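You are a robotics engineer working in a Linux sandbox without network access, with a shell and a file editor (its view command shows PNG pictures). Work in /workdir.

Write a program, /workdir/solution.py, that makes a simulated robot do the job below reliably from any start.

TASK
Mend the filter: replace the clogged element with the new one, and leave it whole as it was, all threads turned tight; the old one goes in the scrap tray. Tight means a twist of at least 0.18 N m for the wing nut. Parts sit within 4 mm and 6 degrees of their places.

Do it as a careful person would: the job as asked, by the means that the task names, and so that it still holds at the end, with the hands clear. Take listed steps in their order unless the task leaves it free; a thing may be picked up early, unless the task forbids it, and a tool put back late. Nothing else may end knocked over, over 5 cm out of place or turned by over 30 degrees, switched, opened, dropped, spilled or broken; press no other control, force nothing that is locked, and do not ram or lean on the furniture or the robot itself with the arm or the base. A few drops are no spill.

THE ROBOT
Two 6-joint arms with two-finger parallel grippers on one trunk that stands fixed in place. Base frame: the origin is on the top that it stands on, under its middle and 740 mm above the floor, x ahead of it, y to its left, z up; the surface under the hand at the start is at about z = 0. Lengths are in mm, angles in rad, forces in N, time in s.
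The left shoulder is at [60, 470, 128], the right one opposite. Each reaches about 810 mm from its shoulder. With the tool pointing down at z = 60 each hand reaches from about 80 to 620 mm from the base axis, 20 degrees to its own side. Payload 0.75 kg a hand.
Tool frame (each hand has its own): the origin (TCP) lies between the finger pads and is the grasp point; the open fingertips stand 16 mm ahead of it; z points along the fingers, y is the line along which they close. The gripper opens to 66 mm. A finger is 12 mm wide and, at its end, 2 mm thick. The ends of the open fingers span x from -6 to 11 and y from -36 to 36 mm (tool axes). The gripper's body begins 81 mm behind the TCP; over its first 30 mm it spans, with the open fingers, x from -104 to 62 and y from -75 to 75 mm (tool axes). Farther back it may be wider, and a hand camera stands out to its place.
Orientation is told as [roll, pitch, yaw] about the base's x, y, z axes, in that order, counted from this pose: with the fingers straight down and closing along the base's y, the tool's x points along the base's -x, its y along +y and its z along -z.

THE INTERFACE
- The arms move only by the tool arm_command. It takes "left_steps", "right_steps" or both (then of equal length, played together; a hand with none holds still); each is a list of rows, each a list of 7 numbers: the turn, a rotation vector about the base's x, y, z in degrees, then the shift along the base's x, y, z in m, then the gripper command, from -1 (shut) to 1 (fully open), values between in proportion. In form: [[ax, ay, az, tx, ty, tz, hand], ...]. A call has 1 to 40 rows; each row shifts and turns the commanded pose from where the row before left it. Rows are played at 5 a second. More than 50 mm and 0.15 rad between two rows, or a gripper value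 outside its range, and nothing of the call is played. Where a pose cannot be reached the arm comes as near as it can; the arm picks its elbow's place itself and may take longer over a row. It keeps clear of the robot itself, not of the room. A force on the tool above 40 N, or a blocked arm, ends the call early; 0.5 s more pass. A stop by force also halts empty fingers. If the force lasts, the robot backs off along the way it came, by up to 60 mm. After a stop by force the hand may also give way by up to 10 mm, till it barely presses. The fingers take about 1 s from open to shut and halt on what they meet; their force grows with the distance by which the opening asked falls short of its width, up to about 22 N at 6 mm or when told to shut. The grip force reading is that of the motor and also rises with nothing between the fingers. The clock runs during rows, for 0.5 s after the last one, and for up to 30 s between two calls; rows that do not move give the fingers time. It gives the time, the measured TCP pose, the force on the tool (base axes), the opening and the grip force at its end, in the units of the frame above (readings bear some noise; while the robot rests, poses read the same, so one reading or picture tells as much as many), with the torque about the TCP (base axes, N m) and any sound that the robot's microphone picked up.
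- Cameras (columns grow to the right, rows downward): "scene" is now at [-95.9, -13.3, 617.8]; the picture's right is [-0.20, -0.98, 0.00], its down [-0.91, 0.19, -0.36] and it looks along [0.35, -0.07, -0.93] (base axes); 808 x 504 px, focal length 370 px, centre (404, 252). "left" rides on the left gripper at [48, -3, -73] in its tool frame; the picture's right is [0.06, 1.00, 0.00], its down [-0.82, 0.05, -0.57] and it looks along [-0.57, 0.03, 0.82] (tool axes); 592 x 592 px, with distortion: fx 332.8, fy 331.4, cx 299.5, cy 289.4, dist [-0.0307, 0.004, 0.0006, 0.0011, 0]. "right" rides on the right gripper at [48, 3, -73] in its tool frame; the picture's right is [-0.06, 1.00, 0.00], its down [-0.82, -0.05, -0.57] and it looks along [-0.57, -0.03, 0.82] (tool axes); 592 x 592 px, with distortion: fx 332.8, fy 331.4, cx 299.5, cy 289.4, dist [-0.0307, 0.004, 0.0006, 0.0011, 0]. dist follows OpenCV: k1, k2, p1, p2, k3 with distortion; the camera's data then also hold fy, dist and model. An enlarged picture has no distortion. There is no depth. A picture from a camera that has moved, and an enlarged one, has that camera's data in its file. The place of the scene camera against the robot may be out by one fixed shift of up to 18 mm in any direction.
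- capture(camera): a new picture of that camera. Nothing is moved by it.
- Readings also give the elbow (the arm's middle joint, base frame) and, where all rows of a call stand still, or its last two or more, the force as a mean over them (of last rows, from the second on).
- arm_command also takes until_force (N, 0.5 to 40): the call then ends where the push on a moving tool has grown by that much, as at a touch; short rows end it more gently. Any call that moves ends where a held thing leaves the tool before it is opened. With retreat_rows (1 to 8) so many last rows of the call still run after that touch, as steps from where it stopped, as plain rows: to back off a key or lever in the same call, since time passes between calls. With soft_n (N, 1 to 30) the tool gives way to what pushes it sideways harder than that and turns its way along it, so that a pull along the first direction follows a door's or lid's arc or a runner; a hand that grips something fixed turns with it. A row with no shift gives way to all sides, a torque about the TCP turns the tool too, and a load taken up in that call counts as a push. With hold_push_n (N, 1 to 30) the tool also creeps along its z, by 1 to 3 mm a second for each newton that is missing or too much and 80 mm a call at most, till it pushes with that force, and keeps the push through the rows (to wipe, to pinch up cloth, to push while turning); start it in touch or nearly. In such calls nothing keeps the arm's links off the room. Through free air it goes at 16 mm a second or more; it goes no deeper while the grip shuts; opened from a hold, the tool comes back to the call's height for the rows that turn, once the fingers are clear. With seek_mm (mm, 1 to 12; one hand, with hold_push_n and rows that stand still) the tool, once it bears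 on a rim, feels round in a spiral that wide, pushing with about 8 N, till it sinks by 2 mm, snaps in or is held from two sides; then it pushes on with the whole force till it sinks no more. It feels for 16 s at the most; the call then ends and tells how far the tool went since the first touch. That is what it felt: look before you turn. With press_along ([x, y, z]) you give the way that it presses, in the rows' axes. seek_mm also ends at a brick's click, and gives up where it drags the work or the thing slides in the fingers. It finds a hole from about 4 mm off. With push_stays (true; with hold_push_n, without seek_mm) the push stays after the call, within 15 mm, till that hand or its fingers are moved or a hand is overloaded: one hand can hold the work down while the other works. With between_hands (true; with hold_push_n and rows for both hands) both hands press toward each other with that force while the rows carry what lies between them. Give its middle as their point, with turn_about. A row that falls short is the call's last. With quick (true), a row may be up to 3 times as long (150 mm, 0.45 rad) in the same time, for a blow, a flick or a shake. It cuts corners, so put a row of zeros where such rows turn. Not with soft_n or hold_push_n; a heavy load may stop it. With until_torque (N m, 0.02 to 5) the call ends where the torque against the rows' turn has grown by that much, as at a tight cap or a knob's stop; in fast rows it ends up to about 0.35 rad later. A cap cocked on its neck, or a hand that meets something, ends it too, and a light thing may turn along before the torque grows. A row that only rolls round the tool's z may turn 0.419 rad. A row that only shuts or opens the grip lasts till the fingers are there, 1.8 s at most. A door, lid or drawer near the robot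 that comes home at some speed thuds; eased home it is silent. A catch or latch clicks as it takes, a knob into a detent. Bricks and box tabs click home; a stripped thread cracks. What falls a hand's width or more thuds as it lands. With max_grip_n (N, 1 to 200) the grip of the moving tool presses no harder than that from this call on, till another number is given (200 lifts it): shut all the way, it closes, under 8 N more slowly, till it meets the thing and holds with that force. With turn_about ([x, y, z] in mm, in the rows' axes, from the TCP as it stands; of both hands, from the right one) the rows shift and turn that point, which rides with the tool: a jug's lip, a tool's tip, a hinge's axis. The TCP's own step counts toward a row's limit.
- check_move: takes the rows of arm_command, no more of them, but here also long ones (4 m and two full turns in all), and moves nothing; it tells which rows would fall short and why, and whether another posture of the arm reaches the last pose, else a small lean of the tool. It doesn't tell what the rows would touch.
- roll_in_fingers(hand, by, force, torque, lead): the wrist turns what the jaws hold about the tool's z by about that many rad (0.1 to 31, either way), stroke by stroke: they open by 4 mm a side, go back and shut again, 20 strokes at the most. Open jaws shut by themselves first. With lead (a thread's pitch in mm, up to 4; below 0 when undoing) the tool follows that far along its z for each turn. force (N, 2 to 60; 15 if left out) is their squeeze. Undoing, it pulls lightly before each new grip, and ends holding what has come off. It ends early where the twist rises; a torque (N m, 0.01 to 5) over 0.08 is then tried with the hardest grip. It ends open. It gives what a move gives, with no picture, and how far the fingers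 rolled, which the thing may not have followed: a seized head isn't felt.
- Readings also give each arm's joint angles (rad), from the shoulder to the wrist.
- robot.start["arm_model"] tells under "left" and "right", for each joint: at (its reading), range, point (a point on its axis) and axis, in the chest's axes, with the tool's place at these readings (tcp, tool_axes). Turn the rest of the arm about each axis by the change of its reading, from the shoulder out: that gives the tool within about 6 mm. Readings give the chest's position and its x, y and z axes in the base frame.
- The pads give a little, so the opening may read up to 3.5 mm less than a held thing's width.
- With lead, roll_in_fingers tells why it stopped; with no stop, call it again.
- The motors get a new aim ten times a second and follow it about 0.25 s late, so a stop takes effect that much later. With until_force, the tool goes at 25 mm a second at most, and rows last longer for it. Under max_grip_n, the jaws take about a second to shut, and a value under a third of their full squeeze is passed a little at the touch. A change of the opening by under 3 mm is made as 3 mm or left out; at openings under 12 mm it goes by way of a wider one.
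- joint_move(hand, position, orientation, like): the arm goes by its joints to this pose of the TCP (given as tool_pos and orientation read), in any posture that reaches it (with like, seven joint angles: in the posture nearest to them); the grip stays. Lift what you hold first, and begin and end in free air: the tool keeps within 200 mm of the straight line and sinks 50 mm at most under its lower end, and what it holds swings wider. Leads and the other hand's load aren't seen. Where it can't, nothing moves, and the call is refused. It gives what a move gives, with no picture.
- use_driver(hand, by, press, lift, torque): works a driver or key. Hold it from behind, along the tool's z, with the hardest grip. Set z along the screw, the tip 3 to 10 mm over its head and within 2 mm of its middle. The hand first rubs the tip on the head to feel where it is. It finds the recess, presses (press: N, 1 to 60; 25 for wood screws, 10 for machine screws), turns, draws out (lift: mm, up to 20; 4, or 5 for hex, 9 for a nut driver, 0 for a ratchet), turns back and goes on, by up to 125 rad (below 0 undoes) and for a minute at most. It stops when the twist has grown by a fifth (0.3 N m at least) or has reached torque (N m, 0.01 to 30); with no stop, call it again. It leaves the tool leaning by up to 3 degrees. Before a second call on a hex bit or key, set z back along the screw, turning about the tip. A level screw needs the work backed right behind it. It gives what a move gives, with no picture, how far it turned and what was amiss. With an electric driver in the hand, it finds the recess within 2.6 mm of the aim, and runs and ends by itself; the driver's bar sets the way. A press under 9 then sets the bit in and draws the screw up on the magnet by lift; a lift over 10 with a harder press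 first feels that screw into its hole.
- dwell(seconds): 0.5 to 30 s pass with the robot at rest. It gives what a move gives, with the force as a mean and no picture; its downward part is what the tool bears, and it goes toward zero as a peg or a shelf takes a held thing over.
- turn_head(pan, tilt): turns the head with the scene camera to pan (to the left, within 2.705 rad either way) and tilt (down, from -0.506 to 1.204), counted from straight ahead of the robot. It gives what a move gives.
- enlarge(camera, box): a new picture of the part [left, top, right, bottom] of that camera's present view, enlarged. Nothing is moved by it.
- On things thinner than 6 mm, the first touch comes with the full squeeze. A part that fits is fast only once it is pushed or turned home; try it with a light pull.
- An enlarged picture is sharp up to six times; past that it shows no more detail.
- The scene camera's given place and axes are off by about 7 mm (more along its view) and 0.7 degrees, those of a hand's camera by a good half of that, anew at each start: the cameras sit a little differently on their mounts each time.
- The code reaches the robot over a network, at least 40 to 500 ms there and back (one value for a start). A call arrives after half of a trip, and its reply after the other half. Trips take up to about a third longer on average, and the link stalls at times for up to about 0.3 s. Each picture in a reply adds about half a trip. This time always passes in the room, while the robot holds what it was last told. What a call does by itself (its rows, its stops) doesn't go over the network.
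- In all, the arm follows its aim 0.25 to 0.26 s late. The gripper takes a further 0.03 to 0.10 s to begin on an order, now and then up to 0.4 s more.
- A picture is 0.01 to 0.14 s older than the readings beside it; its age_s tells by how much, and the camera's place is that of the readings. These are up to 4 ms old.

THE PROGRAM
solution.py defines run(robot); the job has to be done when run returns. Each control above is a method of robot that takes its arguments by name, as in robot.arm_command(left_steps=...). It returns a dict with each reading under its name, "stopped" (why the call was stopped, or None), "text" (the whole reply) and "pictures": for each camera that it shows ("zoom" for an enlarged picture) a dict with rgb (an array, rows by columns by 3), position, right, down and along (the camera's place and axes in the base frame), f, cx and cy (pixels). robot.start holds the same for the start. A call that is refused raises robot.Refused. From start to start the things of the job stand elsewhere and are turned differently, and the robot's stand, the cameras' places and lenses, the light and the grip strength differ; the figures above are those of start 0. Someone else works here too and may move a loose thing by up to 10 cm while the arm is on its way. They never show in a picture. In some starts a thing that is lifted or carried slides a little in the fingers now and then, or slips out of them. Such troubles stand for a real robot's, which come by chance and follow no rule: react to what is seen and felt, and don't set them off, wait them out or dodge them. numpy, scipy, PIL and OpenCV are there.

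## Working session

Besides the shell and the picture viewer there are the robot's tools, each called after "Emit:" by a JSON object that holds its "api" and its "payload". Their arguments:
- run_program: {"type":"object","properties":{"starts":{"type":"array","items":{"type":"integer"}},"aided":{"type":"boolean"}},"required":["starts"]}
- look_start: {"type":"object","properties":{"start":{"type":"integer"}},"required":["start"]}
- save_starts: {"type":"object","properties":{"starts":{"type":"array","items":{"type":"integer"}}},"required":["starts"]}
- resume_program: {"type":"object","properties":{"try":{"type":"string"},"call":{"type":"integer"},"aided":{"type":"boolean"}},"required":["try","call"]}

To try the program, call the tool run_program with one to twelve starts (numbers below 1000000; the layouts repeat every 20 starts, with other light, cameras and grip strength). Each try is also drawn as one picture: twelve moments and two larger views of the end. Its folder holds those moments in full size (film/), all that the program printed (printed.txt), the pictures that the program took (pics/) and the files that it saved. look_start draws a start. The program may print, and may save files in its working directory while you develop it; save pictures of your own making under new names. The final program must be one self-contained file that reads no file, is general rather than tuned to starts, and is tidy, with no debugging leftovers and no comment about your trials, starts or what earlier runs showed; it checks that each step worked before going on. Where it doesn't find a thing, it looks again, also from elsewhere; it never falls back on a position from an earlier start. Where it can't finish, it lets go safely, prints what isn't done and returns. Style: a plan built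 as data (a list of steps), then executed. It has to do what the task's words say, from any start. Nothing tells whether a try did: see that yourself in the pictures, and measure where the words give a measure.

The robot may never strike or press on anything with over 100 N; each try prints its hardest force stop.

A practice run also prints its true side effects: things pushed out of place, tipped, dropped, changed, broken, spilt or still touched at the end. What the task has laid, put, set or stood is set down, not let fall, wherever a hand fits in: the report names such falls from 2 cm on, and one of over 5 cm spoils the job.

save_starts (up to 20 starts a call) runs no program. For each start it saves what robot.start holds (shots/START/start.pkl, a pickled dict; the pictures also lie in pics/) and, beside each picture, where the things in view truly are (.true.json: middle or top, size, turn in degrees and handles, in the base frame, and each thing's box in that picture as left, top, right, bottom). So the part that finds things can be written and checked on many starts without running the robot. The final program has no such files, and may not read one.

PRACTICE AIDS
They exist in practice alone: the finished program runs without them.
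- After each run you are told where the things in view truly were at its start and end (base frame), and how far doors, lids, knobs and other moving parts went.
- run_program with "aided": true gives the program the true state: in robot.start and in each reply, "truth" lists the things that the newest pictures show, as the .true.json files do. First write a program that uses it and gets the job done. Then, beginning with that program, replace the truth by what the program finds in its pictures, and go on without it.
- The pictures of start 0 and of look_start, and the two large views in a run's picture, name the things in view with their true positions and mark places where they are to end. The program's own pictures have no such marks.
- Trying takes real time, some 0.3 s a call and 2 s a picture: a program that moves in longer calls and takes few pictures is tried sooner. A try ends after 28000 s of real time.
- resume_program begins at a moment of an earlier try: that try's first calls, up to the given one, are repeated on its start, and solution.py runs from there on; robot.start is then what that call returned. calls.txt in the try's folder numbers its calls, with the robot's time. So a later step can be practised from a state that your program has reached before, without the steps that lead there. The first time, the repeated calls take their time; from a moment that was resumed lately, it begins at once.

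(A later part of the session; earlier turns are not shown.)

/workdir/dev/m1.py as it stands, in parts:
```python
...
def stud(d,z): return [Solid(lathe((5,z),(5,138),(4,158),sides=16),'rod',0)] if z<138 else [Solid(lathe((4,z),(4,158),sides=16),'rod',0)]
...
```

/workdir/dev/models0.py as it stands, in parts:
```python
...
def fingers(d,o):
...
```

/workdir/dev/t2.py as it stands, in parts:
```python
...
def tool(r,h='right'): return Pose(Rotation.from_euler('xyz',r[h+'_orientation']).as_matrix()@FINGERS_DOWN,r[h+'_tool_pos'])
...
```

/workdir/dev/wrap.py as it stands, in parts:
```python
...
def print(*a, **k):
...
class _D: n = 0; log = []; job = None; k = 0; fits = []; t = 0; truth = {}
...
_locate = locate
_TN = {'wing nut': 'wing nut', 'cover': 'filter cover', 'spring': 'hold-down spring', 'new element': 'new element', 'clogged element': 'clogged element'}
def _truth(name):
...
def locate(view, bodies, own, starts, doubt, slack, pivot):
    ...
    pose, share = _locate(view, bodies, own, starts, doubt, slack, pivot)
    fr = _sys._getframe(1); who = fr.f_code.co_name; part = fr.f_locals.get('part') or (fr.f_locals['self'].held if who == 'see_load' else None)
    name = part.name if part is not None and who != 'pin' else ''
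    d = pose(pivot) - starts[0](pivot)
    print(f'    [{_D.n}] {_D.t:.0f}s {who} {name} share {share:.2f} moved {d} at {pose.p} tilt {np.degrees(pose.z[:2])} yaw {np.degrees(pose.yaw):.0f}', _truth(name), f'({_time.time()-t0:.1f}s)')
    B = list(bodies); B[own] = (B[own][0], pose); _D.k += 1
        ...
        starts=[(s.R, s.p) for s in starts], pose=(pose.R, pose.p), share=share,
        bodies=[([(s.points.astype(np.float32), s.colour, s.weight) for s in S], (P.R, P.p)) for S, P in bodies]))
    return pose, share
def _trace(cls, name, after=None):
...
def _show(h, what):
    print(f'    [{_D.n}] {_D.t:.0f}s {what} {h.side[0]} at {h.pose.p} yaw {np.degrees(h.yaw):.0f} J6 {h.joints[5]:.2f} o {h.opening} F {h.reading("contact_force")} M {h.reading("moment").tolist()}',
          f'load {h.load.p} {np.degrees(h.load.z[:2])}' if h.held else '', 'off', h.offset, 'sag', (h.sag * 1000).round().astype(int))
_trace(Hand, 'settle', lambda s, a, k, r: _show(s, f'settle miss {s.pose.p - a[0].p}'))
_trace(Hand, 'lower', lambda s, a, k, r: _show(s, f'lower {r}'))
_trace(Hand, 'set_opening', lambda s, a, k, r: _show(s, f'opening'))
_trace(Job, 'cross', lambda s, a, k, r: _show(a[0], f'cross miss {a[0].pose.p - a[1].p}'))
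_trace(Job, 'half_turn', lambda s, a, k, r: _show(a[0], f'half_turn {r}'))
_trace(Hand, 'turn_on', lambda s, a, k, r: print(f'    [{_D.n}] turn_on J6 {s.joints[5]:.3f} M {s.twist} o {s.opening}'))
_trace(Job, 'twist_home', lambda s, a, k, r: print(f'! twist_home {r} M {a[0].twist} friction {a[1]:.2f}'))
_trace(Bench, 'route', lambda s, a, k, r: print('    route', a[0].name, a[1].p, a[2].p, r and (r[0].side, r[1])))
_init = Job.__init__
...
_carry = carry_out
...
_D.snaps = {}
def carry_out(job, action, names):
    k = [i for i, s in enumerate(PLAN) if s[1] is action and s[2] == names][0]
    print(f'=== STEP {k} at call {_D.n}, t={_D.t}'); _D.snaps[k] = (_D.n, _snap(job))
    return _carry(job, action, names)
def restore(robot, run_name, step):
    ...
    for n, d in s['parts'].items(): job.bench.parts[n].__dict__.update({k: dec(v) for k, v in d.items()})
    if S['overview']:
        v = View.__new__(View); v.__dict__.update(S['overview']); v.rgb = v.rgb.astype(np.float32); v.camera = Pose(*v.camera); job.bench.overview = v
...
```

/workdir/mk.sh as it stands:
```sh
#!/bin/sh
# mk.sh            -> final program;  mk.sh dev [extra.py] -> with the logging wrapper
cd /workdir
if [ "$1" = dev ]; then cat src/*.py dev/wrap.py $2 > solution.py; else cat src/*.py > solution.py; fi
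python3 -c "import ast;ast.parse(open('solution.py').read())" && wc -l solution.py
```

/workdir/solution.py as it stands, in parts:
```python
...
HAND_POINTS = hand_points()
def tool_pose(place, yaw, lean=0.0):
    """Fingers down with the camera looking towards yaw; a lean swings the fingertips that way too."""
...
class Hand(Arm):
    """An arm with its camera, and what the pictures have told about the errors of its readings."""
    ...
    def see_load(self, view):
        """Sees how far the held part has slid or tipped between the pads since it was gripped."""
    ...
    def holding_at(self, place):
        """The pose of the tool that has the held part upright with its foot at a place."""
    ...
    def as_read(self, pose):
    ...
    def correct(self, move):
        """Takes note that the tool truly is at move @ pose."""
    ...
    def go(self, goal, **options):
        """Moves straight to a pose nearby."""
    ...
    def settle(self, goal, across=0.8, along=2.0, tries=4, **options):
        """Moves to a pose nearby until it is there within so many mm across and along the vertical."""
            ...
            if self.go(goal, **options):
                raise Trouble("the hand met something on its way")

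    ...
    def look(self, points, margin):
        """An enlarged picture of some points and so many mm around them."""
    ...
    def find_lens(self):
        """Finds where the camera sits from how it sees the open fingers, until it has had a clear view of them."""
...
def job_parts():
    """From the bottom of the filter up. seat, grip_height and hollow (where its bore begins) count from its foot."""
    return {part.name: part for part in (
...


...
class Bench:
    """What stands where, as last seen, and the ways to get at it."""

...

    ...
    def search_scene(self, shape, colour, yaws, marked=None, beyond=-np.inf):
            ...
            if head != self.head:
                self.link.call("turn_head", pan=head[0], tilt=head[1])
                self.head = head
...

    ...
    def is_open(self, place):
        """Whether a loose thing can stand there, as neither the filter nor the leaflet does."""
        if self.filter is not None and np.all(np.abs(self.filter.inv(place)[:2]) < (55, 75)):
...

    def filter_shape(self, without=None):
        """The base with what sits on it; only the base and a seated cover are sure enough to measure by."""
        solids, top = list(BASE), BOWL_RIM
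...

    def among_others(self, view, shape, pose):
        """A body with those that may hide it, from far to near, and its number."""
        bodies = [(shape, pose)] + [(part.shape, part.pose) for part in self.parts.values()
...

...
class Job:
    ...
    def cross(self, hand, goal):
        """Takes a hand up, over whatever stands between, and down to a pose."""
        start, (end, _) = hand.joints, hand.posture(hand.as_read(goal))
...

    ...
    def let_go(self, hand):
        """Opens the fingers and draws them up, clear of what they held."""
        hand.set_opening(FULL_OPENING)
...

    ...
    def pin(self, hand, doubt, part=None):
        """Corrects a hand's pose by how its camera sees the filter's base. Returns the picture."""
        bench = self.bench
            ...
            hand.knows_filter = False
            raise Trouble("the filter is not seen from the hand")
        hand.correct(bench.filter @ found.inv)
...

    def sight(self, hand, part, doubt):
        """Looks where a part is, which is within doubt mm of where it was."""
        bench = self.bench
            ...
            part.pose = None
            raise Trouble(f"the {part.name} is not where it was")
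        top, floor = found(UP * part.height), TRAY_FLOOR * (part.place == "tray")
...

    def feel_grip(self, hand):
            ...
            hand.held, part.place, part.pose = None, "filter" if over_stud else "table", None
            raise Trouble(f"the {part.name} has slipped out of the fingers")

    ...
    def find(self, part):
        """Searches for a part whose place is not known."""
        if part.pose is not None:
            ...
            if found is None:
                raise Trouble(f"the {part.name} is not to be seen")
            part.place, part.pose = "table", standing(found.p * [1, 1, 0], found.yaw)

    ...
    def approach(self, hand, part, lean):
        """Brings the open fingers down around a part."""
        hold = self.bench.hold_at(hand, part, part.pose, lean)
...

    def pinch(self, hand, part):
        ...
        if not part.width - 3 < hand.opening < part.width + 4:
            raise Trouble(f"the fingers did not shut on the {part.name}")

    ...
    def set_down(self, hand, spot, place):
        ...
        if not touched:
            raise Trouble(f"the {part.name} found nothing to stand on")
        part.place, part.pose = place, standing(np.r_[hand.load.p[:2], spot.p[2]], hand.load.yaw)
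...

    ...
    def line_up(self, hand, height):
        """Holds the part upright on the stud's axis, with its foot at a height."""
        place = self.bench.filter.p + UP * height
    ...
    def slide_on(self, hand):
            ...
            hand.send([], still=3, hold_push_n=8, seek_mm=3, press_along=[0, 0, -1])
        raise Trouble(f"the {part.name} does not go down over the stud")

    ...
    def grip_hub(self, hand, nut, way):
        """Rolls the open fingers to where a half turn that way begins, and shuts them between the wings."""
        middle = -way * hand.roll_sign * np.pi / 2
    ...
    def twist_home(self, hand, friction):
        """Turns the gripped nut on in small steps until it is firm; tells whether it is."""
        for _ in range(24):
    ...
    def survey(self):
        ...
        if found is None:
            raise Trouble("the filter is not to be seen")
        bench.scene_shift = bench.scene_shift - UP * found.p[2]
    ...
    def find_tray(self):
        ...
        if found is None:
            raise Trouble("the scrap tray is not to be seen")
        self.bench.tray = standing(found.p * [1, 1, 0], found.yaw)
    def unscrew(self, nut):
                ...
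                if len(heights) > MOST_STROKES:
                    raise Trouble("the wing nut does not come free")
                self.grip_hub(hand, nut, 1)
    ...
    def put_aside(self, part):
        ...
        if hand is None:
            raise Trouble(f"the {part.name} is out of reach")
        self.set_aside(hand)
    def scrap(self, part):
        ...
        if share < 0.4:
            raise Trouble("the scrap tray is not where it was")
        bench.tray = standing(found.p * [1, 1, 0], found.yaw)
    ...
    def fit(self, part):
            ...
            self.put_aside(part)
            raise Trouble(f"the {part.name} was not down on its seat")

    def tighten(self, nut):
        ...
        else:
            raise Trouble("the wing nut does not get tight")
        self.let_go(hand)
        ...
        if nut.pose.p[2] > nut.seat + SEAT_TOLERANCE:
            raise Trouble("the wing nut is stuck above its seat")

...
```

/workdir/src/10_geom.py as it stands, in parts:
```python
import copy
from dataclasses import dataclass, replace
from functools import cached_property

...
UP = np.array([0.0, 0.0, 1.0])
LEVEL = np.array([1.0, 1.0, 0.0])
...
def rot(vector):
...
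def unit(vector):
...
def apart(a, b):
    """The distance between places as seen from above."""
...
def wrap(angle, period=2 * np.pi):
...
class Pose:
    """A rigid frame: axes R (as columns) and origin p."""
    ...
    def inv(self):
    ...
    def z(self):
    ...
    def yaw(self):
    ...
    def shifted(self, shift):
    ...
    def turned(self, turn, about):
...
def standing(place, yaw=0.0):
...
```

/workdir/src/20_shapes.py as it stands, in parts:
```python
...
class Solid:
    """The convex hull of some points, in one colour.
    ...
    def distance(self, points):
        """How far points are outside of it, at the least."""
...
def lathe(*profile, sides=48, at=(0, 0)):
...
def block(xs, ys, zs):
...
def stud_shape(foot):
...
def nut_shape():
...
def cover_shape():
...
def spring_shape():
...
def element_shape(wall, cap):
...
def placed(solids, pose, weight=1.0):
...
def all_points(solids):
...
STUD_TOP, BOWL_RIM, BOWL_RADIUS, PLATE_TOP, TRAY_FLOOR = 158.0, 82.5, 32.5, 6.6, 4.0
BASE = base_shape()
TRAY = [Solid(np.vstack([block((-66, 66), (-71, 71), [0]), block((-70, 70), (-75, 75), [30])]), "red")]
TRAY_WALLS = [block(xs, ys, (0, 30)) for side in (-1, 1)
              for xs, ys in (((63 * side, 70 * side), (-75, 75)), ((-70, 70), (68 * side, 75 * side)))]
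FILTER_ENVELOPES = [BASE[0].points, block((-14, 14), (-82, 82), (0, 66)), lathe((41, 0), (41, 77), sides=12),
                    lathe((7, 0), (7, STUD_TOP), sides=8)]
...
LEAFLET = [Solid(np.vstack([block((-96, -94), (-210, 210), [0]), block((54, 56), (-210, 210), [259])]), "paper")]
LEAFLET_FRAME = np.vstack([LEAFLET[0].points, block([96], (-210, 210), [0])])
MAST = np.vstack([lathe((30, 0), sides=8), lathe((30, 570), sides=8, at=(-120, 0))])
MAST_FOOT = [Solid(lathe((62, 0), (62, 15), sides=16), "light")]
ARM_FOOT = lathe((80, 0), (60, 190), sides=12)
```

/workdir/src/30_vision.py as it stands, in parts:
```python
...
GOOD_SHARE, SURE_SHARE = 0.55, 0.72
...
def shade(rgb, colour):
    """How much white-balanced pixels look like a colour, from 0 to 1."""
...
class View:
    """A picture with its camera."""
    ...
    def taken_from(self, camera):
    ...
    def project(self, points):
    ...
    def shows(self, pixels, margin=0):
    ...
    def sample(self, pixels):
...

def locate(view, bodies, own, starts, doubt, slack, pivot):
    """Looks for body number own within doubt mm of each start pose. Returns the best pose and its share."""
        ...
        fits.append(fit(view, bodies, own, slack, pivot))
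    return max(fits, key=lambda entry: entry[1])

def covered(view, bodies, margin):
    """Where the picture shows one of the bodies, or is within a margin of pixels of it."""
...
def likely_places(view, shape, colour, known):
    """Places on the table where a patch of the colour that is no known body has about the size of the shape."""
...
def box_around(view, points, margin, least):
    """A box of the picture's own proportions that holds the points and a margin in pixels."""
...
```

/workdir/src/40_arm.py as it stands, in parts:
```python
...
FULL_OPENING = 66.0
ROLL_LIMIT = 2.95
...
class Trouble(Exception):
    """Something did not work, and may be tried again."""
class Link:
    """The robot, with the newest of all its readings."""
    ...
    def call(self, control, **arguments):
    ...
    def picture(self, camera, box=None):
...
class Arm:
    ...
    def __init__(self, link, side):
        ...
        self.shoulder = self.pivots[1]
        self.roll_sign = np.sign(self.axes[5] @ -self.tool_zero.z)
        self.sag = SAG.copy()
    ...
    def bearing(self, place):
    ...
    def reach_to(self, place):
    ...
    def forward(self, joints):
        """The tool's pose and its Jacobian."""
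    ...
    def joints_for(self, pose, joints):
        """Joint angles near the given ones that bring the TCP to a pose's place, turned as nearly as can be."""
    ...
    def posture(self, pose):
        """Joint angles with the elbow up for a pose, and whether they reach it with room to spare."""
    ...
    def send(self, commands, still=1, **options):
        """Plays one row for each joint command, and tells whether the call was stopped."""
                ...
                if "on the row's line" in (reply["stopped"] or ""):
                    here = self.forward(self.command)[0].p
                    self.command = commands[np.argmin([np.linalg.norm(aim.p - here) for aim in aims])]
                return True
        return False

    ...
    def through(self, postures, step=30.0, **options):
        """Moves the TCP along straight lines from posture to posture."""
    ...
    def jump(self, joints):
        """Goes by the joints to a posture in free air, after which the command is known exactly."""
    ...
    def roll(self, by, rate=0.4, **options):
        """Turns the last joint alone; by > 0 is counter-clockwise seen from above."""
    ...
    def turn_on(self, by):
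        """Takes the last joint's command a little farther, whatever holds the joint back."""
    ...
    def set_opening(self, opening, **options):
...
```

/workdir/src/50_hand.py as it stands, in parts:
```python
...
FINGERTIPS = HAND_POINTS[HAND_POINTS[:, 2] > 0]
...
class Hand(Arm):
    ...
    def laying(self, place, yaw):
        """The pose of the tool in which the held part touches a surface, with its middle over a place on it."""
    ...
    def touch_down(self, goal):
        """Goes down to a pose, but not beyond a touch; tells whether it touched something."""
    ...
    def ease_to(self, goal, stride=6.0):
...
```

```bash
cd /workdir && wc -l src/*.py && cat src/20_shapes.py && sed -n 1,60p src/50_hand.py && grep -n "def " src/40_arm.py
```

```text
   81 src/10_geom.py
  103 src/20_shapes.py
  283 src/30_vision.py
  208 src/40_arm.py
  156 src/50_hand.py
  222 src/60_bench.py
  383 src/70_job.py
   41 src/90_main.py
 1477 total


# ---------------------------------------------------------------- shapes (mm; each stands on its own origin)

@dataclass(eq=False)
class Solid:
    """The convex hull of some points, in one colour.

    weight tells how far its outline is trusted; a round face with facing 1 or -1 shows only from above or below.
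    """
    points: np.ndarray
    colour: str = ""
    weight: float = 1.0
    facing: int = 0

    @cached_property
    def planes(self):
        return np.unique(ConvexHull(self.points, qhull_options="QJ").equations.round(3), axis=0)

    def distance(self, points):
        """How far points are outside of it, at the least."""
        return (points @ self.planes[:, :3].T + self.planes[:, 3]).max(axis=1)


def lathe(*profile, sides=48, at=(0, 0)):
    angles = np.arange(sides) * 2 * np.pi / sides
    return np.array([[at[0] + r * np.cos(a), at[1] + r * np.sin(a), z] for r, z in profile for a in angles])


def block(xs, ys, zs):
    return np.array([[x, y, z] for x in xs for y in ys for z in zs], float)


def base_shape():
    solids = [Solid(block((-54.4, 54.4), (-74, 74), (0, PLATE_TOP)), "dark")]
    solids += [Solid(lathe((5.3, 10.5), sides=6, at=(x, y)), "light", 2) for x in (-43.4, 43.4) for y in (-63, 63)]
    for side in (-1, 1):
        port = Pose([[1, 0, 0], [0, 0, side], [0, -side, 0]], (0, 0, 53.7))
        solids += [Solid(port(lathe((4.8, 63), (4.8, 81.8), sides=24)), "yellow", 2),
                   Solid(port(lathe((8.5, 56), (8.5, 63), sides=6)), "yellow", 0),
                   Solid(block((-13.2, 13.2), (38 * side, 54.3 * side), (6, 65.9)), "light", 0.3)]
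    return solids + [Solid(lathe((40.5, 30), (40.5, 75)), "light", 0), Solid(lathe((38, 77)), "dark"),
                     Solid(lathe((BOWL_RADIUS, 77), (BOWL_RADIUS, BOWL_RIM)), "light")]


def stud_shape(foot):
    return [Solid(lathe((5, foot), (4.5, STUD_TOP), sides=16), "stud", 0)]


def bores(radius, height):
    return [Solid(lathe((radius, z), sides=24), "bore", facing=facing) for z, facing in ((0, -1), (height, 1))]


def nut_shape():
    wing = ((6, 2), (6, 12), (13.5, 23.5), (20, 23.5), (21.8, 20.4), (19.1, 8.5))
    wings = [Solid(np.array([[x, side * y, z] for x in (-2, 2) for y, z in wing]), "brass") for side in (-1, 1)]
    return wings + [Solid(lathe((9, 0), (9, 12.2)), "brass")] + bores(4.1, 12.2)


def cover_shape():
    return [Solid(lathe((39, 0), (39, 45.8), (17, 52)), "paint"), Solid(lathe((16.5, 52), (16.5, 67)), "paint"),
            Solid(lathe((5.6, 68), sides=24), "black", 2, facing=1)]


def spring_shape():
    lower, upper = lathe((14, 0), (14, 1.2)), lathe((14, 14.8), (14, 16))
    return [Solid(lower, "steel"), Solid(upper, "steel"), Solid(lathe((12.5, 2), (12.5, 14)), "coil", 0),
            Solid(lower, "steel", facing=-1), Solid(upper, "steel", facing=1)] + bores(6.2, 16)


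def element_shape(wall, cap):
    return [Solid(lathe((27.5, 0), (27.5, 66)), wall), Solid(lathe((27.5, 0), (27.5, 1)), cap, facing=-1),
            Solid(lathe((27.5, 65), (27.5, 66)), cap, facing=1)] + bores(6.8, 66)


def finger_shape(opening):
    """The two fingers, in the tool's frame."""
    return [Solid(np.vstack([block((-2.5, 7.5), side * (opening / 2 + np.array([0, 2])), [16]),
                             block((-25.5, 15), side * (opening / 2 + np.array([8.4, 23])), [-25])]), "black")
            for side in (-1, 1)]


def placed(solids, pose, weight=1.0):
    return [replace(solid, points=pose(solid.points), weight=solid.weight * weight) for solid in solids]


def all_points(solids):
    return np.vstack([solid.points for solid in solids])


STUD_TOP, BOWL_RIM, BOWL_RADIUS, PLATE_TOP, TRAY_FLOOR = 158.0, 82.5, 32.5, 6.6, 4.0
BASE = base_shape()
TRAY = [Solid(np.vstack([block((-66, 66), (-71, 71), [0]), block((-70, 70), (-75, 75), [30])]), "red")]
TRAY_WALLS = [block(xs, ys, (0, 30)) for side in (-1, 1)
              for xs, ys in (((63 * side, 70 * side), (-75, 75)), ((-70, 70), (68 * side, 75 * side)))]
FILTER_ENVELOPES = [BASE[0].points, block((-14, 14), (-82, 82), (0, 66)), lathe((41, 0), (41, 77), sides=12),
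                    lathe((7, 0), (7, STUD_TOP), sides=8)]
TABLE = block((-1000, 1000), (-1000, 1000), (-50, 0))
LEAFLET = [Solid(np.vstack([block((-96, -94), (-210, 210), [0]), block((54, 56), (-210, 210), [259])]), "paper")]
LEAFLET_FRAME = np.vstack([LEAFLET[0].points, block([96], (-210, 210), [0])])
MAST = np.vstack([lathe((30, 0), sides=8), lathe((30, 570), sides=8, at=(-120, 0))])
MAST_FOOT = [Solid(lathe((62, 0), (62, 15), sides=16), "light")]
ARM_FOOT = lathe((80, 0), (60, 190), sides=12)


def hand_points():
    """Points on the open gripper, its camera and the wrist, in the tool's frame."""
    fingers = [block(np.linspace(*xs, 3), (-y, y), [z]) for xs, y, z in (
        ((-6, 11), 36, 16), ((-16, 13), 46, -5), ((-26, 15), 56, -25), ((-35, 25), 66, -55))]
    body = block(np.linspace(-104, 62, 11), np.linspace(-75, 75, 10), (-81, -111))
    camera = [block([x], (-24, -8, 8, 24), [z]) for x, z in ((48, -73), (65, -61), (78, -80), (78, -100))]
    return np.vstack(fingers + camera + [body, lathe((50, -150), (50, -200), (50, -240), sides=10)])


HAND_POINTS = hand_points()
FINGERTIPS = HAND_POINTS[HAND_POINTS[:, 2] > 0]
MOST_PIXELS_A_MM = 5.0


def tool_pose(place, yaw, lean=0.0):
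    """Fingers down with the camera looking towards yaw; a lean swings the fingertips that way too."""
    return Pose(rot(UP * yaw) @ rot([0, -np.radians(lean), 0]) @ FINGERS_DOWN, place)


class Hand(Arm):
    """An arm with its camera, and what the pictures have told about the errors of its readings."""

    def __init__(self, link, side):
        super().__init__(link, side)
        self.wide = View(link.state["pictures"][side])
        self.lens, self.lens_share = self.read_pose.inv @ self.wide.camera, 0.0
        self.gains = self.wide.gains
        self.skew, self.offset = np.eye(3), np.zeros(3)
        self.held, self.gripped, self.in_hand, self.lean = None, None, None, 0
        self.knows_filter = self.resting = False

    # -------- where it is

    def skew_at(self, place):
        heading = rot(UP * self.bearing(place))
        return heading @ self.skew @ heading.T

    @property
    def pose(self):
        read = self.read_pose
        return Pose(self.skew_at(read.p) @ read.R, read.p + self.offset)

    def as_read(self, pose):
        return Pose(self.skew_at(pose.p - self.offset).T @ pose.R, pose.p - self.offset)

    def correct(self, move):
        """Takes note that the tool truly is at move @ pose."""
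        true, read = move @ self.pose, self.read_pose
        heading = rot(UP * self.bearing(read.p))
        self.skew, self.offset = heading.T @ true.R @ read.R.T @ heading, true.p - read.p

    # -------- what it holds

    @property
    def load(self):
        """The pose of the held part."""
        return self.pose @ self.in_hand

20:    def __init__(self, robot):
23:    def call(self, control, **arguments):
31:    def picture(self, camera, box=None):
40:    def __init__(self, link, side):
55:    def reading(self, name):
59:    def read_pose(self):
64:    def opening(self):
68:    def twist(self):
73:    def joints(self):
76:    def bearing(self, place):
79:    def reach_to(self, place):
82:    def forward(self, joints):
92:    def inverse(self, pose, joints):
108:    def joints_for(self, pose, joints):
115:    def posture(self, pose):
125:    def send(self, commands, still=1, **options):
143:    def follow(self, path, free=True, **options):
160:    def in_short_rows(self, commands):
169:    def through(self, postures, step=30.0, **options):
182:    def jump(self, joints):
191:    def relax(self):
195:    def roll(self, by, rate=0.4, **options):
202:    def turn_on(self, by):
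206:    def set_opening(self, opening, **options):
```

```bash
cd /workdir && python3 - <<'EOF'
def sub(f, a, b, n=1):
    s=open(f).read(); assert s.count(a)>=1, (f,a); open(f,'w').write(s.replace(a,b,n))
sub('src/20_shapes.py','TABLE = block((-1000, 1000), (-1000, 1000), (-50, 0))\n','')
sub('src/10_geom.py','import copy\n','import copy\nfrom collections import namedtuple\n')
sub('src/30_vision.py','''def locate(view''','''def best_of(finds, enough=np.inf):
    """Of (pose, share) pairs, the first with share enough, else the best."""
    best = (None, 0.0)
    for found in finds:
        if found[1] >= best[1]:
            best = found
        if best[1] > enough:
            break
    return best


def locate(view''')
sub('src/30_vision.py','''    return max(fits, key=lambda entry: entry[1])''','''    return best_of(fits)''')
sub('src/40_arm.py','''                    here = self.forward(self.command)[0].p
                    self.command = commands[np.argmin([np.linalg.norm(aim.p - here) for aim in aims])]
''','''                    here = self.forward(self.command)[0]
                    self.command = commands[np.argmin([np.linalg.norm([*(aim.p - here.p), 50 * wrap(aim.yaw - here.yaw)])
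                                                       for aim in aims])]
''')
sub('src/40_arm.py','''    def relax(self):''','''    def make_command_known(self):
        if not self.command_known:
            self.jump(self.joints)

    def relax(self):''')
EOF
cat > src/60_bench.py <<'EOF'


# ---------------------------------------------------------------- the parts

YAWS = np.radians(np.arange(0, 360, 15))
SMALL_LEANS = (0, 7, 14)
ALL_LEANS = (0, -7, 7, -14, 14, -21, 21, -28, 28)
TIP_FROM, TIP_TO = -38, 50
SEAT_TOLERANCE = 2.5

Hold = namedtuple("Hold", "height width")
Grip = namedtuple("Grip", "hand pose lean")


@dataclass(eq=False)
class Part:
    """level: how many parts lie under it in the filter; hollow: how far above its foot its bore begins."""
    name: str
    shape: list
    colour: str
    level: int
    seat: float
    radius: float
    height: float
    from_above: Hold
    from_the_side: Hold
    hollow: float = 0.0
    fallen_tilts: tuple = (90,)
    two_ended: bool = False
    winged: bool = False
    is_scrap: bool = False
    place: str = None
    pose: Pose = None

    @property
    def middle(self):
        return UP * self.height / 2

    @property
    def seated(self):
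        return self.place == "filter" and abs(self.pose.p[2] - self.seat) < SEAT_TOLERANCE

    @property
    def fallen(self):
        return self.pose.tilt > 45

    @property
    def hold(self):
        return self.from_the_side if self.fallen else self.from_above

    @property
    def grip_point(self):
        return self.pose(UP * self.hold.height)

    @property
    def yaws(self):
        return YAWS[:12] if self.winged else YAWS[:1]

    @property
    def envelope(self):
        return lathe((self.radius, 0), (self.radius, self.height), sides=12)

    def forget(self):
        self.place = self.pose = None

    def showing(self, foot):
        """Its shape without what is down in the filter's bowl, with its foot at a height."""
        sunk = BOWL_RIM - foot if self.radius < BOWL_RADIUS else 0.0
        return [replace(solid, points=np.maximum(solid.points, [-np.inf, -np.inf, sunk])) for solid in self.shape]

    def underside(self, pose):
        """The place under its middle, as low as its lowest point."""
        return np.r_[pose(self.middle)[:2], pose(all_points(self.shape))[:, 2].min()]

    def resting(self, place, yaw, tilt):
        """Its pose on a place, with its top tipped towards yaw."""
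        pose = Pose(rot(UP * yaw) @ rot([0, np.radians(tilt), 0]))
        return pose.shifted(place - self.underside(pose))

    def rests(self, place):
        """Its poses on a place, in one group for each way of resting."""
        return [[self.resting(place, yaw, tilt) for yaw in (YAWS if tilt else self.yaws)] for tilt in (0, *self.fallen_tilts)]

    def come_to_rest(self, pose, floor):
        """The pose at rest on a floor that is nearest to a pose."""
        tilt = min((0, *self.fallen_tilts, 180 * self.two_ended), key=lambda tilt: abs(tilt - pose.tilt)) % 180
        rest, point = self.resting(UP * floor, pose.yaw, tilt), UP * (self.from_the_side if tilt else self.from_above).height
        return rest.shifted((pose(point) - rest(point)) * LEVEL)

    def tool_poses(self, pose, lean):
        """The poses of the tool that grip it; a nut that is yet to be put down may get any yaw."""
        if pose.tilt < 45:
            yaws = pose.yaw + np.array([-0.5, 0.5]) * np.pi if self.winged and pose is self.pose else YAWS
            return [tool_pose(pose.p + UP * (self.from_above.height + 0.12 * abs(lean)), yaw, lean) for yaw in yaws]
        yaws = pose.yaw + np.pi * np.arange(2 if self.two_ended or lean != TIP_FROM else 1)
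        poses = [tool_pose(pose(UP * self.from_the_side.height), yaw, lean) for yaw in yaws]
        sunk = max(0.0, self.underside(pose)[2] + 3 - poses[0](FINGERTIPS)[:, 2].min())
        return [tool.shifted(tool.z * sunk / tool.z[2]) for tool in poses]


def job_parts():
    """From the bottom of the filter up."""
    element = dict(level=0, seat=40, radius=27.5, height=66, from_above=Hold(62, 55.2), from_the_side=Hold(33, 55.2),
                   two_ended=True)
    return {part.name: part for part in (
        Part("clogged element", element_shape("black", "brown"), "brown", is_scrap=True, **element),
        Part("new element", element_shape("yellow", "cream"), "yellow", **element),
        Part("spring", spring_shape(), "steel", level=1, seat=106, radius=14, height=16,
             from_above=Hold(18.5, 27.1), from_the_side=Hold(8, 26), two_ended=True),
        Part("cover", cover_shape(), "blue", level=2, seat=76, radius=39, height=68,
             from_above=Hold(70, 32.5), from_the_side=Hold(64, 32.5), hollow=50),
        Part("wing nut", nut_shape(), "brass", level=3, seat=144, radius=22, height=24,
             from_above=Hold(18.5, 17.2), from_the_side=Hold(16, 41.5), fallen_tilts=(90, 119), winged=True))}


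# ---------------------------------------------------------------- the bench

class Bench:
    """What stands where, as last seen, and the ways to get at it."""

    def __init__(self, link, hands):
        self.link, self.hands, self.parts = link, hands, job_parts()
        self.filter = self.tray = self.leaflet = self.overview = None
        self.head, self.scene_shift, self.gains = None, np.zeros(3), (1.0, 1.0, 1.0)
        self.taken_spots, self.failed_grips = [], []

    # -------- what is where

    def parts_on(self, *places, without=None):
        return [part for part in self.parts.values() if part.place in places and part is not without]

    def seat_of(self, part):
        return self.filter.shifted(UP * part.seat)

    def goal_of(self, part):
        return self.tray.shifted(UP * TRAY_FLOOR) if part.is_scrap else self.seat_of(part)

    def is_on_stud(self, place):
        return apart(place, self.filter.p) < 20

    def note(self, part, pose):
        """Takes note that a part rests at about a pose."""
        middle = pose(part.middle)
        if self.is_on_stud(middle):
            part.place, part.pose = "filter", standing(self.filter.p + UP * pose.p[2], pose.yaw)
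        elif np.all(np.abs(self.tray.inv(middle)[:2]) < (66, 71)):
            part.place, part.pose = "tray", part.come_to_rest(pose, TRAY_FLOOR)
        else:
            on_plate = np.all(np.abs(self.filter.inv(middle)[:2]) < (54, 74))
            part.place, part.pose = "table", part.come_to_rest(pose, PLATE_TOP * on_plate)

    def is_open(self, place):
        """Whether a loose thing can stand there, as neither the filter nor the leaflet does."""
        if self.filter is not None and apart(place, self.filter.p) < 45:
            return False
        return self.leaflet is None or not np.all(np.abs(self.leaflet.inv(place)[:2] - (300, 0)) < (390, 215))

    def filter_shape(self, without=None):
        """The base with what sits on it; only the base and a seated cover are sure enough to measure by."""
        solids, top = list(BASE), BOWL_RIM
        for part in self.parts_on("filter", without=without):
            weight = 0.5 * (part.name == "cover" and part.seated)
            solids += placed(part.showing(part.pose.p[2]), self.filter.inv @ part.pose, weight)
            top = part.pose.p[2] + part.height
        return solids + (stud_shape(top) if top < STUD_TOP else [])

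    def among_others(self, view, shape, pose):
        """A body with those that may hide it, from far to near, and its number."""
        bodies = [(shape, pose)] + [(part.shape, part.pose) for part in self.parts_on("table") if part.shape is not shape]
        if self.filter is not None:
            bodies.append((self.filter_shape(), self.filter))
        bodies.sort(key=lambda body: -apart(body[1].p, view.camera.p))
        return bodies, [solids is shape for solids, _ in bodies].index(True)

    def look_alikes(self):
        """The known bodies that a search could take for a part."""
        bodies = [(part.shape, part.pose) for part in self.parts_on("table", "tray")]
        if self.filter is not None:
            bodies += [(self.filter_shape()[1:], self.filter), (MAST_FOOT, standing(self.hands[0].offset))]
        return bodies + ([] if self.leaflet is None else [(LEAFLET, self.leaflet)])

    # -------- searching; a camera is a function that gives a view, or with a box an enlarged one

    def turn_head(self, pan, tilt):
        if self.head != (pan, tilt):
            self.link.call("turn_head", pan=pan, tilt=tilt)
            self.head = (pan, tilt)

    def scene_view(self, box=None):
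        view = View(self.link.picture("scene", box), self.gains)
        view.camera, self.gains = view.camera.shifted(self.scene_shift), view.gains
        return view

    def search_table(self, camera, shape, colour, rests, marked=None, beyond=-np.inf):
        """Yields (pose, share) for each place where a shape may be, in one of its groups of rest poses."""
        points, wide = all_points(shape), camera()
        slack = [20, 20, 15 if self.filter is None else 4, 0.7, 0.7, 10]
        places = likely_places(wide, marked or shape, colour, self.look_alikes())
        for place in [place for place in places if place[0] > beyond and self.is_open(place)][:5]:
            view = camera(box_around(wide, points + place, 24, 0.2))
            bodies, own = self.among_others(view, shape, standing(place))
            yield best_of(locate(view, bodies, own, [rest.shifted(place) for rest in group], 35, slack,
                                 points.mean(axis=0) * UP) for group in rests)

    def search_stud(self, camera, part):
        """Looks whether a part sits on the stud. Returns its pose there and its share."""
        view = camera(box_around(camera(), self.filter(all_points(BASE + stud_shape(0))), 24, 0.2))
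        bodies = [(self.filter_shape(without=part), self.filter), (part.showing(part.seat), self.seat_of(part))]
        base = locate(view, bodies, 0, [self.filter], 20, [8, 8, 4, 0.7, 0.7, 2], UP * 70)[0]
        starts = [standing(self.seat_of(part).p + UP * rise, yaw) for yaw in part.yaws for rise in (0, 8)[:1 + part.winged]]
        return locate(view.taken_from(self.filter @ base.inv @ view.camera), bodies, 1, starts, 3,
                      [0.7, 0.7, 3, 1, 1, 15], part.middle)

    def search_part(self, camera, part):
        if len(self.parts_on("filter")) == part.level:
            yield self.search_stud(camera, part)
        yield from self.search_table(camera, part.shape, part.colour, part.rests(np.zeros(3)))

    # -------- planning

    def obstacles(self, hand, part, at_stud=False):
        """Envelopes of all that a hand has to keep clear of while it deals with a part."""
        clouds = [self.filter(cloud) for cloud in FILTER_ENVELOPES] + [self.tray(wall) for wall in TRAY_WALLS]
        clouds += [MAST + hand.offset, ARM_FOOT + hand.shoulder * LEVEL + hand.offset]
        clouds += [other.pose(other.envelope) for other in self.parts_on("table", "tray", "filter", without=part)
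                   if not (at_stud and other.place == "filter")]
        if self.leaflet is not None:
            clouds.append(self.leaflet(LEAFLET_FRAME))
        return [Solid(cloud) for cloud in clouds]

    def handiest(self, hand, part, poses):
        """Of poses of the tool at one place, the one with most room for hand and arm: (cost, pose), or None."""
        if not poses or hand.reach_to(poses[0].p) > 580 + 4 * (180 - poses[0].tilt):
            return None
        at_stud = self.is_on_stud(poses[0].p)
        lift = UP * (STUD_TOP + 14 - part.seat if at_stud else 80)
        obstacles, best = self.obstacles(hand, part, at_stud), (np.inf, None)
        for pose in poses:
            points = pose(HAND_POINTS)
            room = np.min([obstacle.distance(points) for obstacle in obstacles], axis=0)
            cost = max(0.0, 30 - room[HAND_POINTS[:, 2] < -20].min()) ** 2 / 15
            cost += 25 * sum(grip.hand is hand and apart(grip.pose.p, pose.p) < 30 and abs(wrap(grip.pose.yaw - pose.yaw)) < 0.6
                             for grip in self.failed_grips)
            if min(room.min(), points[:, 2].min()) < 2 or cost >= best[0]:
                continue
            for goal in (pose.shifted(lift), pose):
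                joints, reached = hand.posture(hand.as_read(goal))
                cost += abs(joints[5]) + 30 * max(0.0, 0.8 - joints[2]) if reached else np.inf
            if cost < best[0]:
                best = (cost, pose)
        return best if best[1] else None

    def route(self, part, start, end, leans):
        """The handiest grip on a part at one pose that also serves at another, if one is given; or None."""
        best = (np.inf, None)
        for lean in leans:
            for hand in self.hands:
                if 2 * abs(lean) < best[0]:
                    there = self.handiest(hand, part, part.tool_poses(end, lean)) if end else (0.0, None)
                    here = there and self.handiest(hand, part, part.tool_poses(start, lean))
                    if here and 2 * abs(lean) + here[0] + there[0] < best[0]:
                        best = (2 * abs(lean) + here[0] + there[0], Grip(hand, here[1], lean))
        return best[1]

    def way_on(self, part, pose):
        """The grip that takes a standing part to its goal or tips a fallen one up; or None."""
        if pose.tilt > 45:
            return self.route(part, pose, None, [TIP_FROM])
        return self.route(part, pose, self.goal_of(part), ALL_LEANS if part.is_scrap else SMALL_LEANS)

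    def free_spots(self, hand):
        """Yields bare places on the table for the part that a hand holds, the handiest first."""
        part, goal = hand.held, self.goal_of(hand.held).p
        spots = block(np.arange(40, 520, 20), np.arange(-440, 441, 20), [0])
        room = np.min([obstacle.distance(spots + UP * 5) for obstacle in self.obstacles(hand, part)], axis=0) - part.radius
        pixels = self.overview.project(spots[:, None] + lathe((part.radius + 25, 0), (part.radius, 0), (8, 0), sides=16))
        free = np.all(self.overview.shows(pixels) & (shade(self.overview.sample(pixels), "green") > 0.3), axis=1)
        free &= (room > 35) & (hand.reach_to(spots) > 220) & (apart(spots, 0) > 110)
        for place in self.taken_spots:
            free &= apart(spots, place) > 90
        cost = apart(spots, self.filter.p) + 3 * np.maximum(0, 70 - room)
        for user in {hand, hand if hand.reach_to(goal) < 560 else min(self.hands, key=lambda other: other.reach_to(goal))}:
            cost += np.maximum(0, user.reach_to(spots) - 380) ** 2 / 100
        while free.any():
            spot = spots[free][np.argmin(cost[free])]
            free &= apart(spots, spot) > 45
            yield spot

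    def landing(self, hand, onward):
        """A free spot for the held part, with a way on from it if so asked, and the tool's pose there; or None."""
        part = hand.held

        def rest_after(pose):
            return part.come_to_rest(pose @ hand.in_hand, 0.0)

        for spot in self.free_spots(hand):
            poses = [hand.laying(spot, yaw) for yaw in YAWS]
            if onward and rest_after(poses[0]).tilt > 45:
                poses = [pose for pose in poses if self.way_on(part, rest_after(pose))]
            best = self.handiest(hand, part, poses)
            if best and (not onward or self.way_on(part, rest_after(best[1]))):
                return spot, best[1]
        return None
EOF
cat > src/70_job.py <<'EOF'


# ---------------------------------------------------------------- the job

HEAD_POSES = ((0.0, 1.0), (-0.55, 1.1), (0.55, 1.1))
FIXTURE_YAWS = np.radians(np.arange(-90, 90, 15))
THREAD_LENGTH = 8.0
TIGHT = 0.18
FIRM = 2 * TIGHT
MOST_STROKES = 30


class Job:
    def __init__(self, robot):
        self.link = Link(robot)
        self.hands = [Hand(self.link, side) for side in ("right", "left")]
        self.bench = Bench(self.link, self.hands)

    # -------- getting about

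    def cross(self, hand, goal):
        """Takes a hand up, over whatever stands between, and down to a pose."""
        end = hand.posture(hand.as_read(goal))[0]
        blends, places = np.linspace(hand.joints, end, 9), np.linspace(hand.pose.p, goal.p, 9)
        turns, heights = [hand.forward(blend)[0].R for blend in blends], []
        for turn, place in zip(turns, places):
            points = Pose(turn, place * LEVEL)(hand.outline)
            heights.append((np.where(apart(points, self.bench.filter.p) < 90, STUD_TOP + 20, 90) - points[:, 2]).max())
        places[:, 2] = np.maximum(places[:, 2], [max(heights[max(k - 1, 0):k + 2]) for k in range(9)])
        postures = [hand.joints_for(Pose(turn, place - hand.offset), blend) for turn, place, blend in zip(turns, places, blends)]
        hand.resting = False
        stopped = hand.through(postures + [end])
        self.feel_grip(hand)
        if stopped and np.linalg.norm(hand.pose.p - goal.p) > 25:
            raise Trouble("the hand met something on its way")
        hand.make_command_known()

    def rest(self, hand):
        if not hand.resting:
            pose = tool_pose(hand.shoulder * [1, 0.92, 0] + [150, 0, 350] + hand.offset, hand.inwards * np.pi / 4)
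            if self.bench.filter is None:
                hand.jump(hand.posture(pose)[0])
            else:
                self.cross(hand, pose)
            hand.resting = True

    def travel(self, hand, goal):
        for other in self.hands:
            if other is not hand:
                self.rest(other)
        self.cross(hand, goal)

    def let_go(self, hand):
        """Opens the fingers and draws them up, clear of what they held."""
        hand.set_opening(FULL_OPENING)
        hand.held = None
        hand.go(hand.pose.shifted(UP * 38), step=10, free=False)
        hand.make_command_known()

    # -------- looking

    def head_cameras(self):
        """Yields the head's camera from one head pose after another, with the hands out of its sight."""
        self.stand_clear()
        for pan, tilt in HEAD_POSES:
            self.bench.turn_head(pan, tilt)
            yield self.bench.scene_view

    def all_cameras(self):
        """After the head's camera, yields that of each hand from above the filter, looking this way and that."""
        yield from self.head_cameras()
        centre = self.bench.filter.p
        for hand in sorted(self.hands, key=lambda hand: hand.reach_to(centre)):
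            place = hand.shoulder * LEVEL + unit((centre - hand.shoulder) * LEVEL) * min(hand.reach_to(centre) - 60, 420)
            for turn in (0.0, 1.3, 2.6, -1.3, -2.6):
                self.travel(hand, tool_pose(place + UP * 290, hand.bearing(centre) + turn))
                yield hand.view

    def find_fixture(self, shape, colour, yaws, **options):
        """Searches the table for something that is no part of the job's. Returns its pose, or None."""
        rests = [[standing(np.zeros(3), yaw) for yaw in yaws]]
        pose, share = best_of((found for camera in self.head_cameras()
                               for found in self.bench.search_table(camera, shape, colour, rests, **options)), GOOD_SHARE)
        return pose if share > GOOD_SHARE else None

    def find_tray(self):
        found = self.find_fixture(TRAY, "red", FIXTURE_YAWS)
        if found is None:
            raise Trouble("the scrap tray is not to be seen")
        self.bench.tray = standing(found.p * LEVEL, found.yaw)

    def find(self, part):
        """Searches for a part whose place is not known."""
        if part.place is None:
            pose, share = best_of((found for camera in self.all_cameras()
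                                   for found in self.bench.search_part(camera, part)), SURE_SHARE)
            if share < GOOD_SHARE:
                raise Trouble(f"the {part.name} is not to be seen")
            self.bench.note(part, pose)

    def pin(self, hand, doubt, part=None):
        """Corrects a hand's pose by how its camera sees the filter's base. Returns the picture."""
        bench = self.bench
        doubt = doubt if hand.knows_filter else 45
        points = np.vstack([bench.filter(all_points(BASE)), bench.filter.p + UP * (STUD_TOP + 10)])
        view = hand.look(np.vstack([points, hand.load(hand.held.envelope)]) if hand.held else points, doubt)
        seen = [(part.showing(part.pose.p[2]), part.pose)] if part else []
        bodies = [(bench.filter_shape(without=part), bench.filter)] + seen + hand.bodies
        found, share = locate(view, bodies, 0, [bench.filter], doubt, [15, 15, 15, 4, 4, 4], UP * 70)
        if share < 0.45:
            hand.knows_filter = False
            raise Trouble("the filter is not seen from the hand")
        hand.correct(bench.filter @ found.inv)
        for other in self.hands:
            if not other.knows_filter:
                other.offset = hand.offset.copy()
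        hand.knows_filter = True
        return view.taken_from(hand.pose @ hand.lens)

    def sight(self, hand, part, doubt):
        """Looks where a part is, which is within doubt mm of where it was."""
        bench, in_filter = self.bench, part.place == "filter"
        if in_filter:
            view = self.pin(hand, doubt, part)
            bodies = [(bench.filter_shape(without=part), bench.filter), (part.showing(part.pose.p[2]), part.pose)]
            starts = [standing(part.pose.p, yaw) for yaw in part.yaws]
            found, share = locate(view, bodies + hand.bodies, 1, starts, 3, [0.7, 0.7, 4, 1, 1, 15], part.middle)
        else:
            view = hand.look(part.pose(part.envelope), doubt + 6)
            bodies, own = bench.among_others(view, part.shape, part.pose)
            groups = [[part.pose]] + (part.rests(part.underside(part.pose)) if doubt > 10 else [])
            found, share = best_of((locate(view, bodies + hand.bodies, own, group, doubt, [15, 15, 8, 3, 3, 15], part.middle)
                                    for group in groups), SURE_SHARE)
        if share < (0.35 if in_filter else 0.5):
            part.forget()
            raise Trouble(f"the {part.name} is not where it was")
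        bench.note(part, found)
        if not in_filter:
            hand.offset = hand.offset + UP * (part.grip_point - found(UP * part.hold.height))[2]

    def feel_grip(self, hand):
        """Makes sure that the fingers still hold their part."""
        part = hand.held
        if part and hand.opening < 8:
            hand.held = None
            part.forget()
            raise Trouble(f"the {part.name} has slipped out of the fingers")

    def check_grip(self, hand, view=None):
        self.feel_grip(hand)
        hand.see_load(view or hand.look(hand.load(hand.held.envelope), 10))

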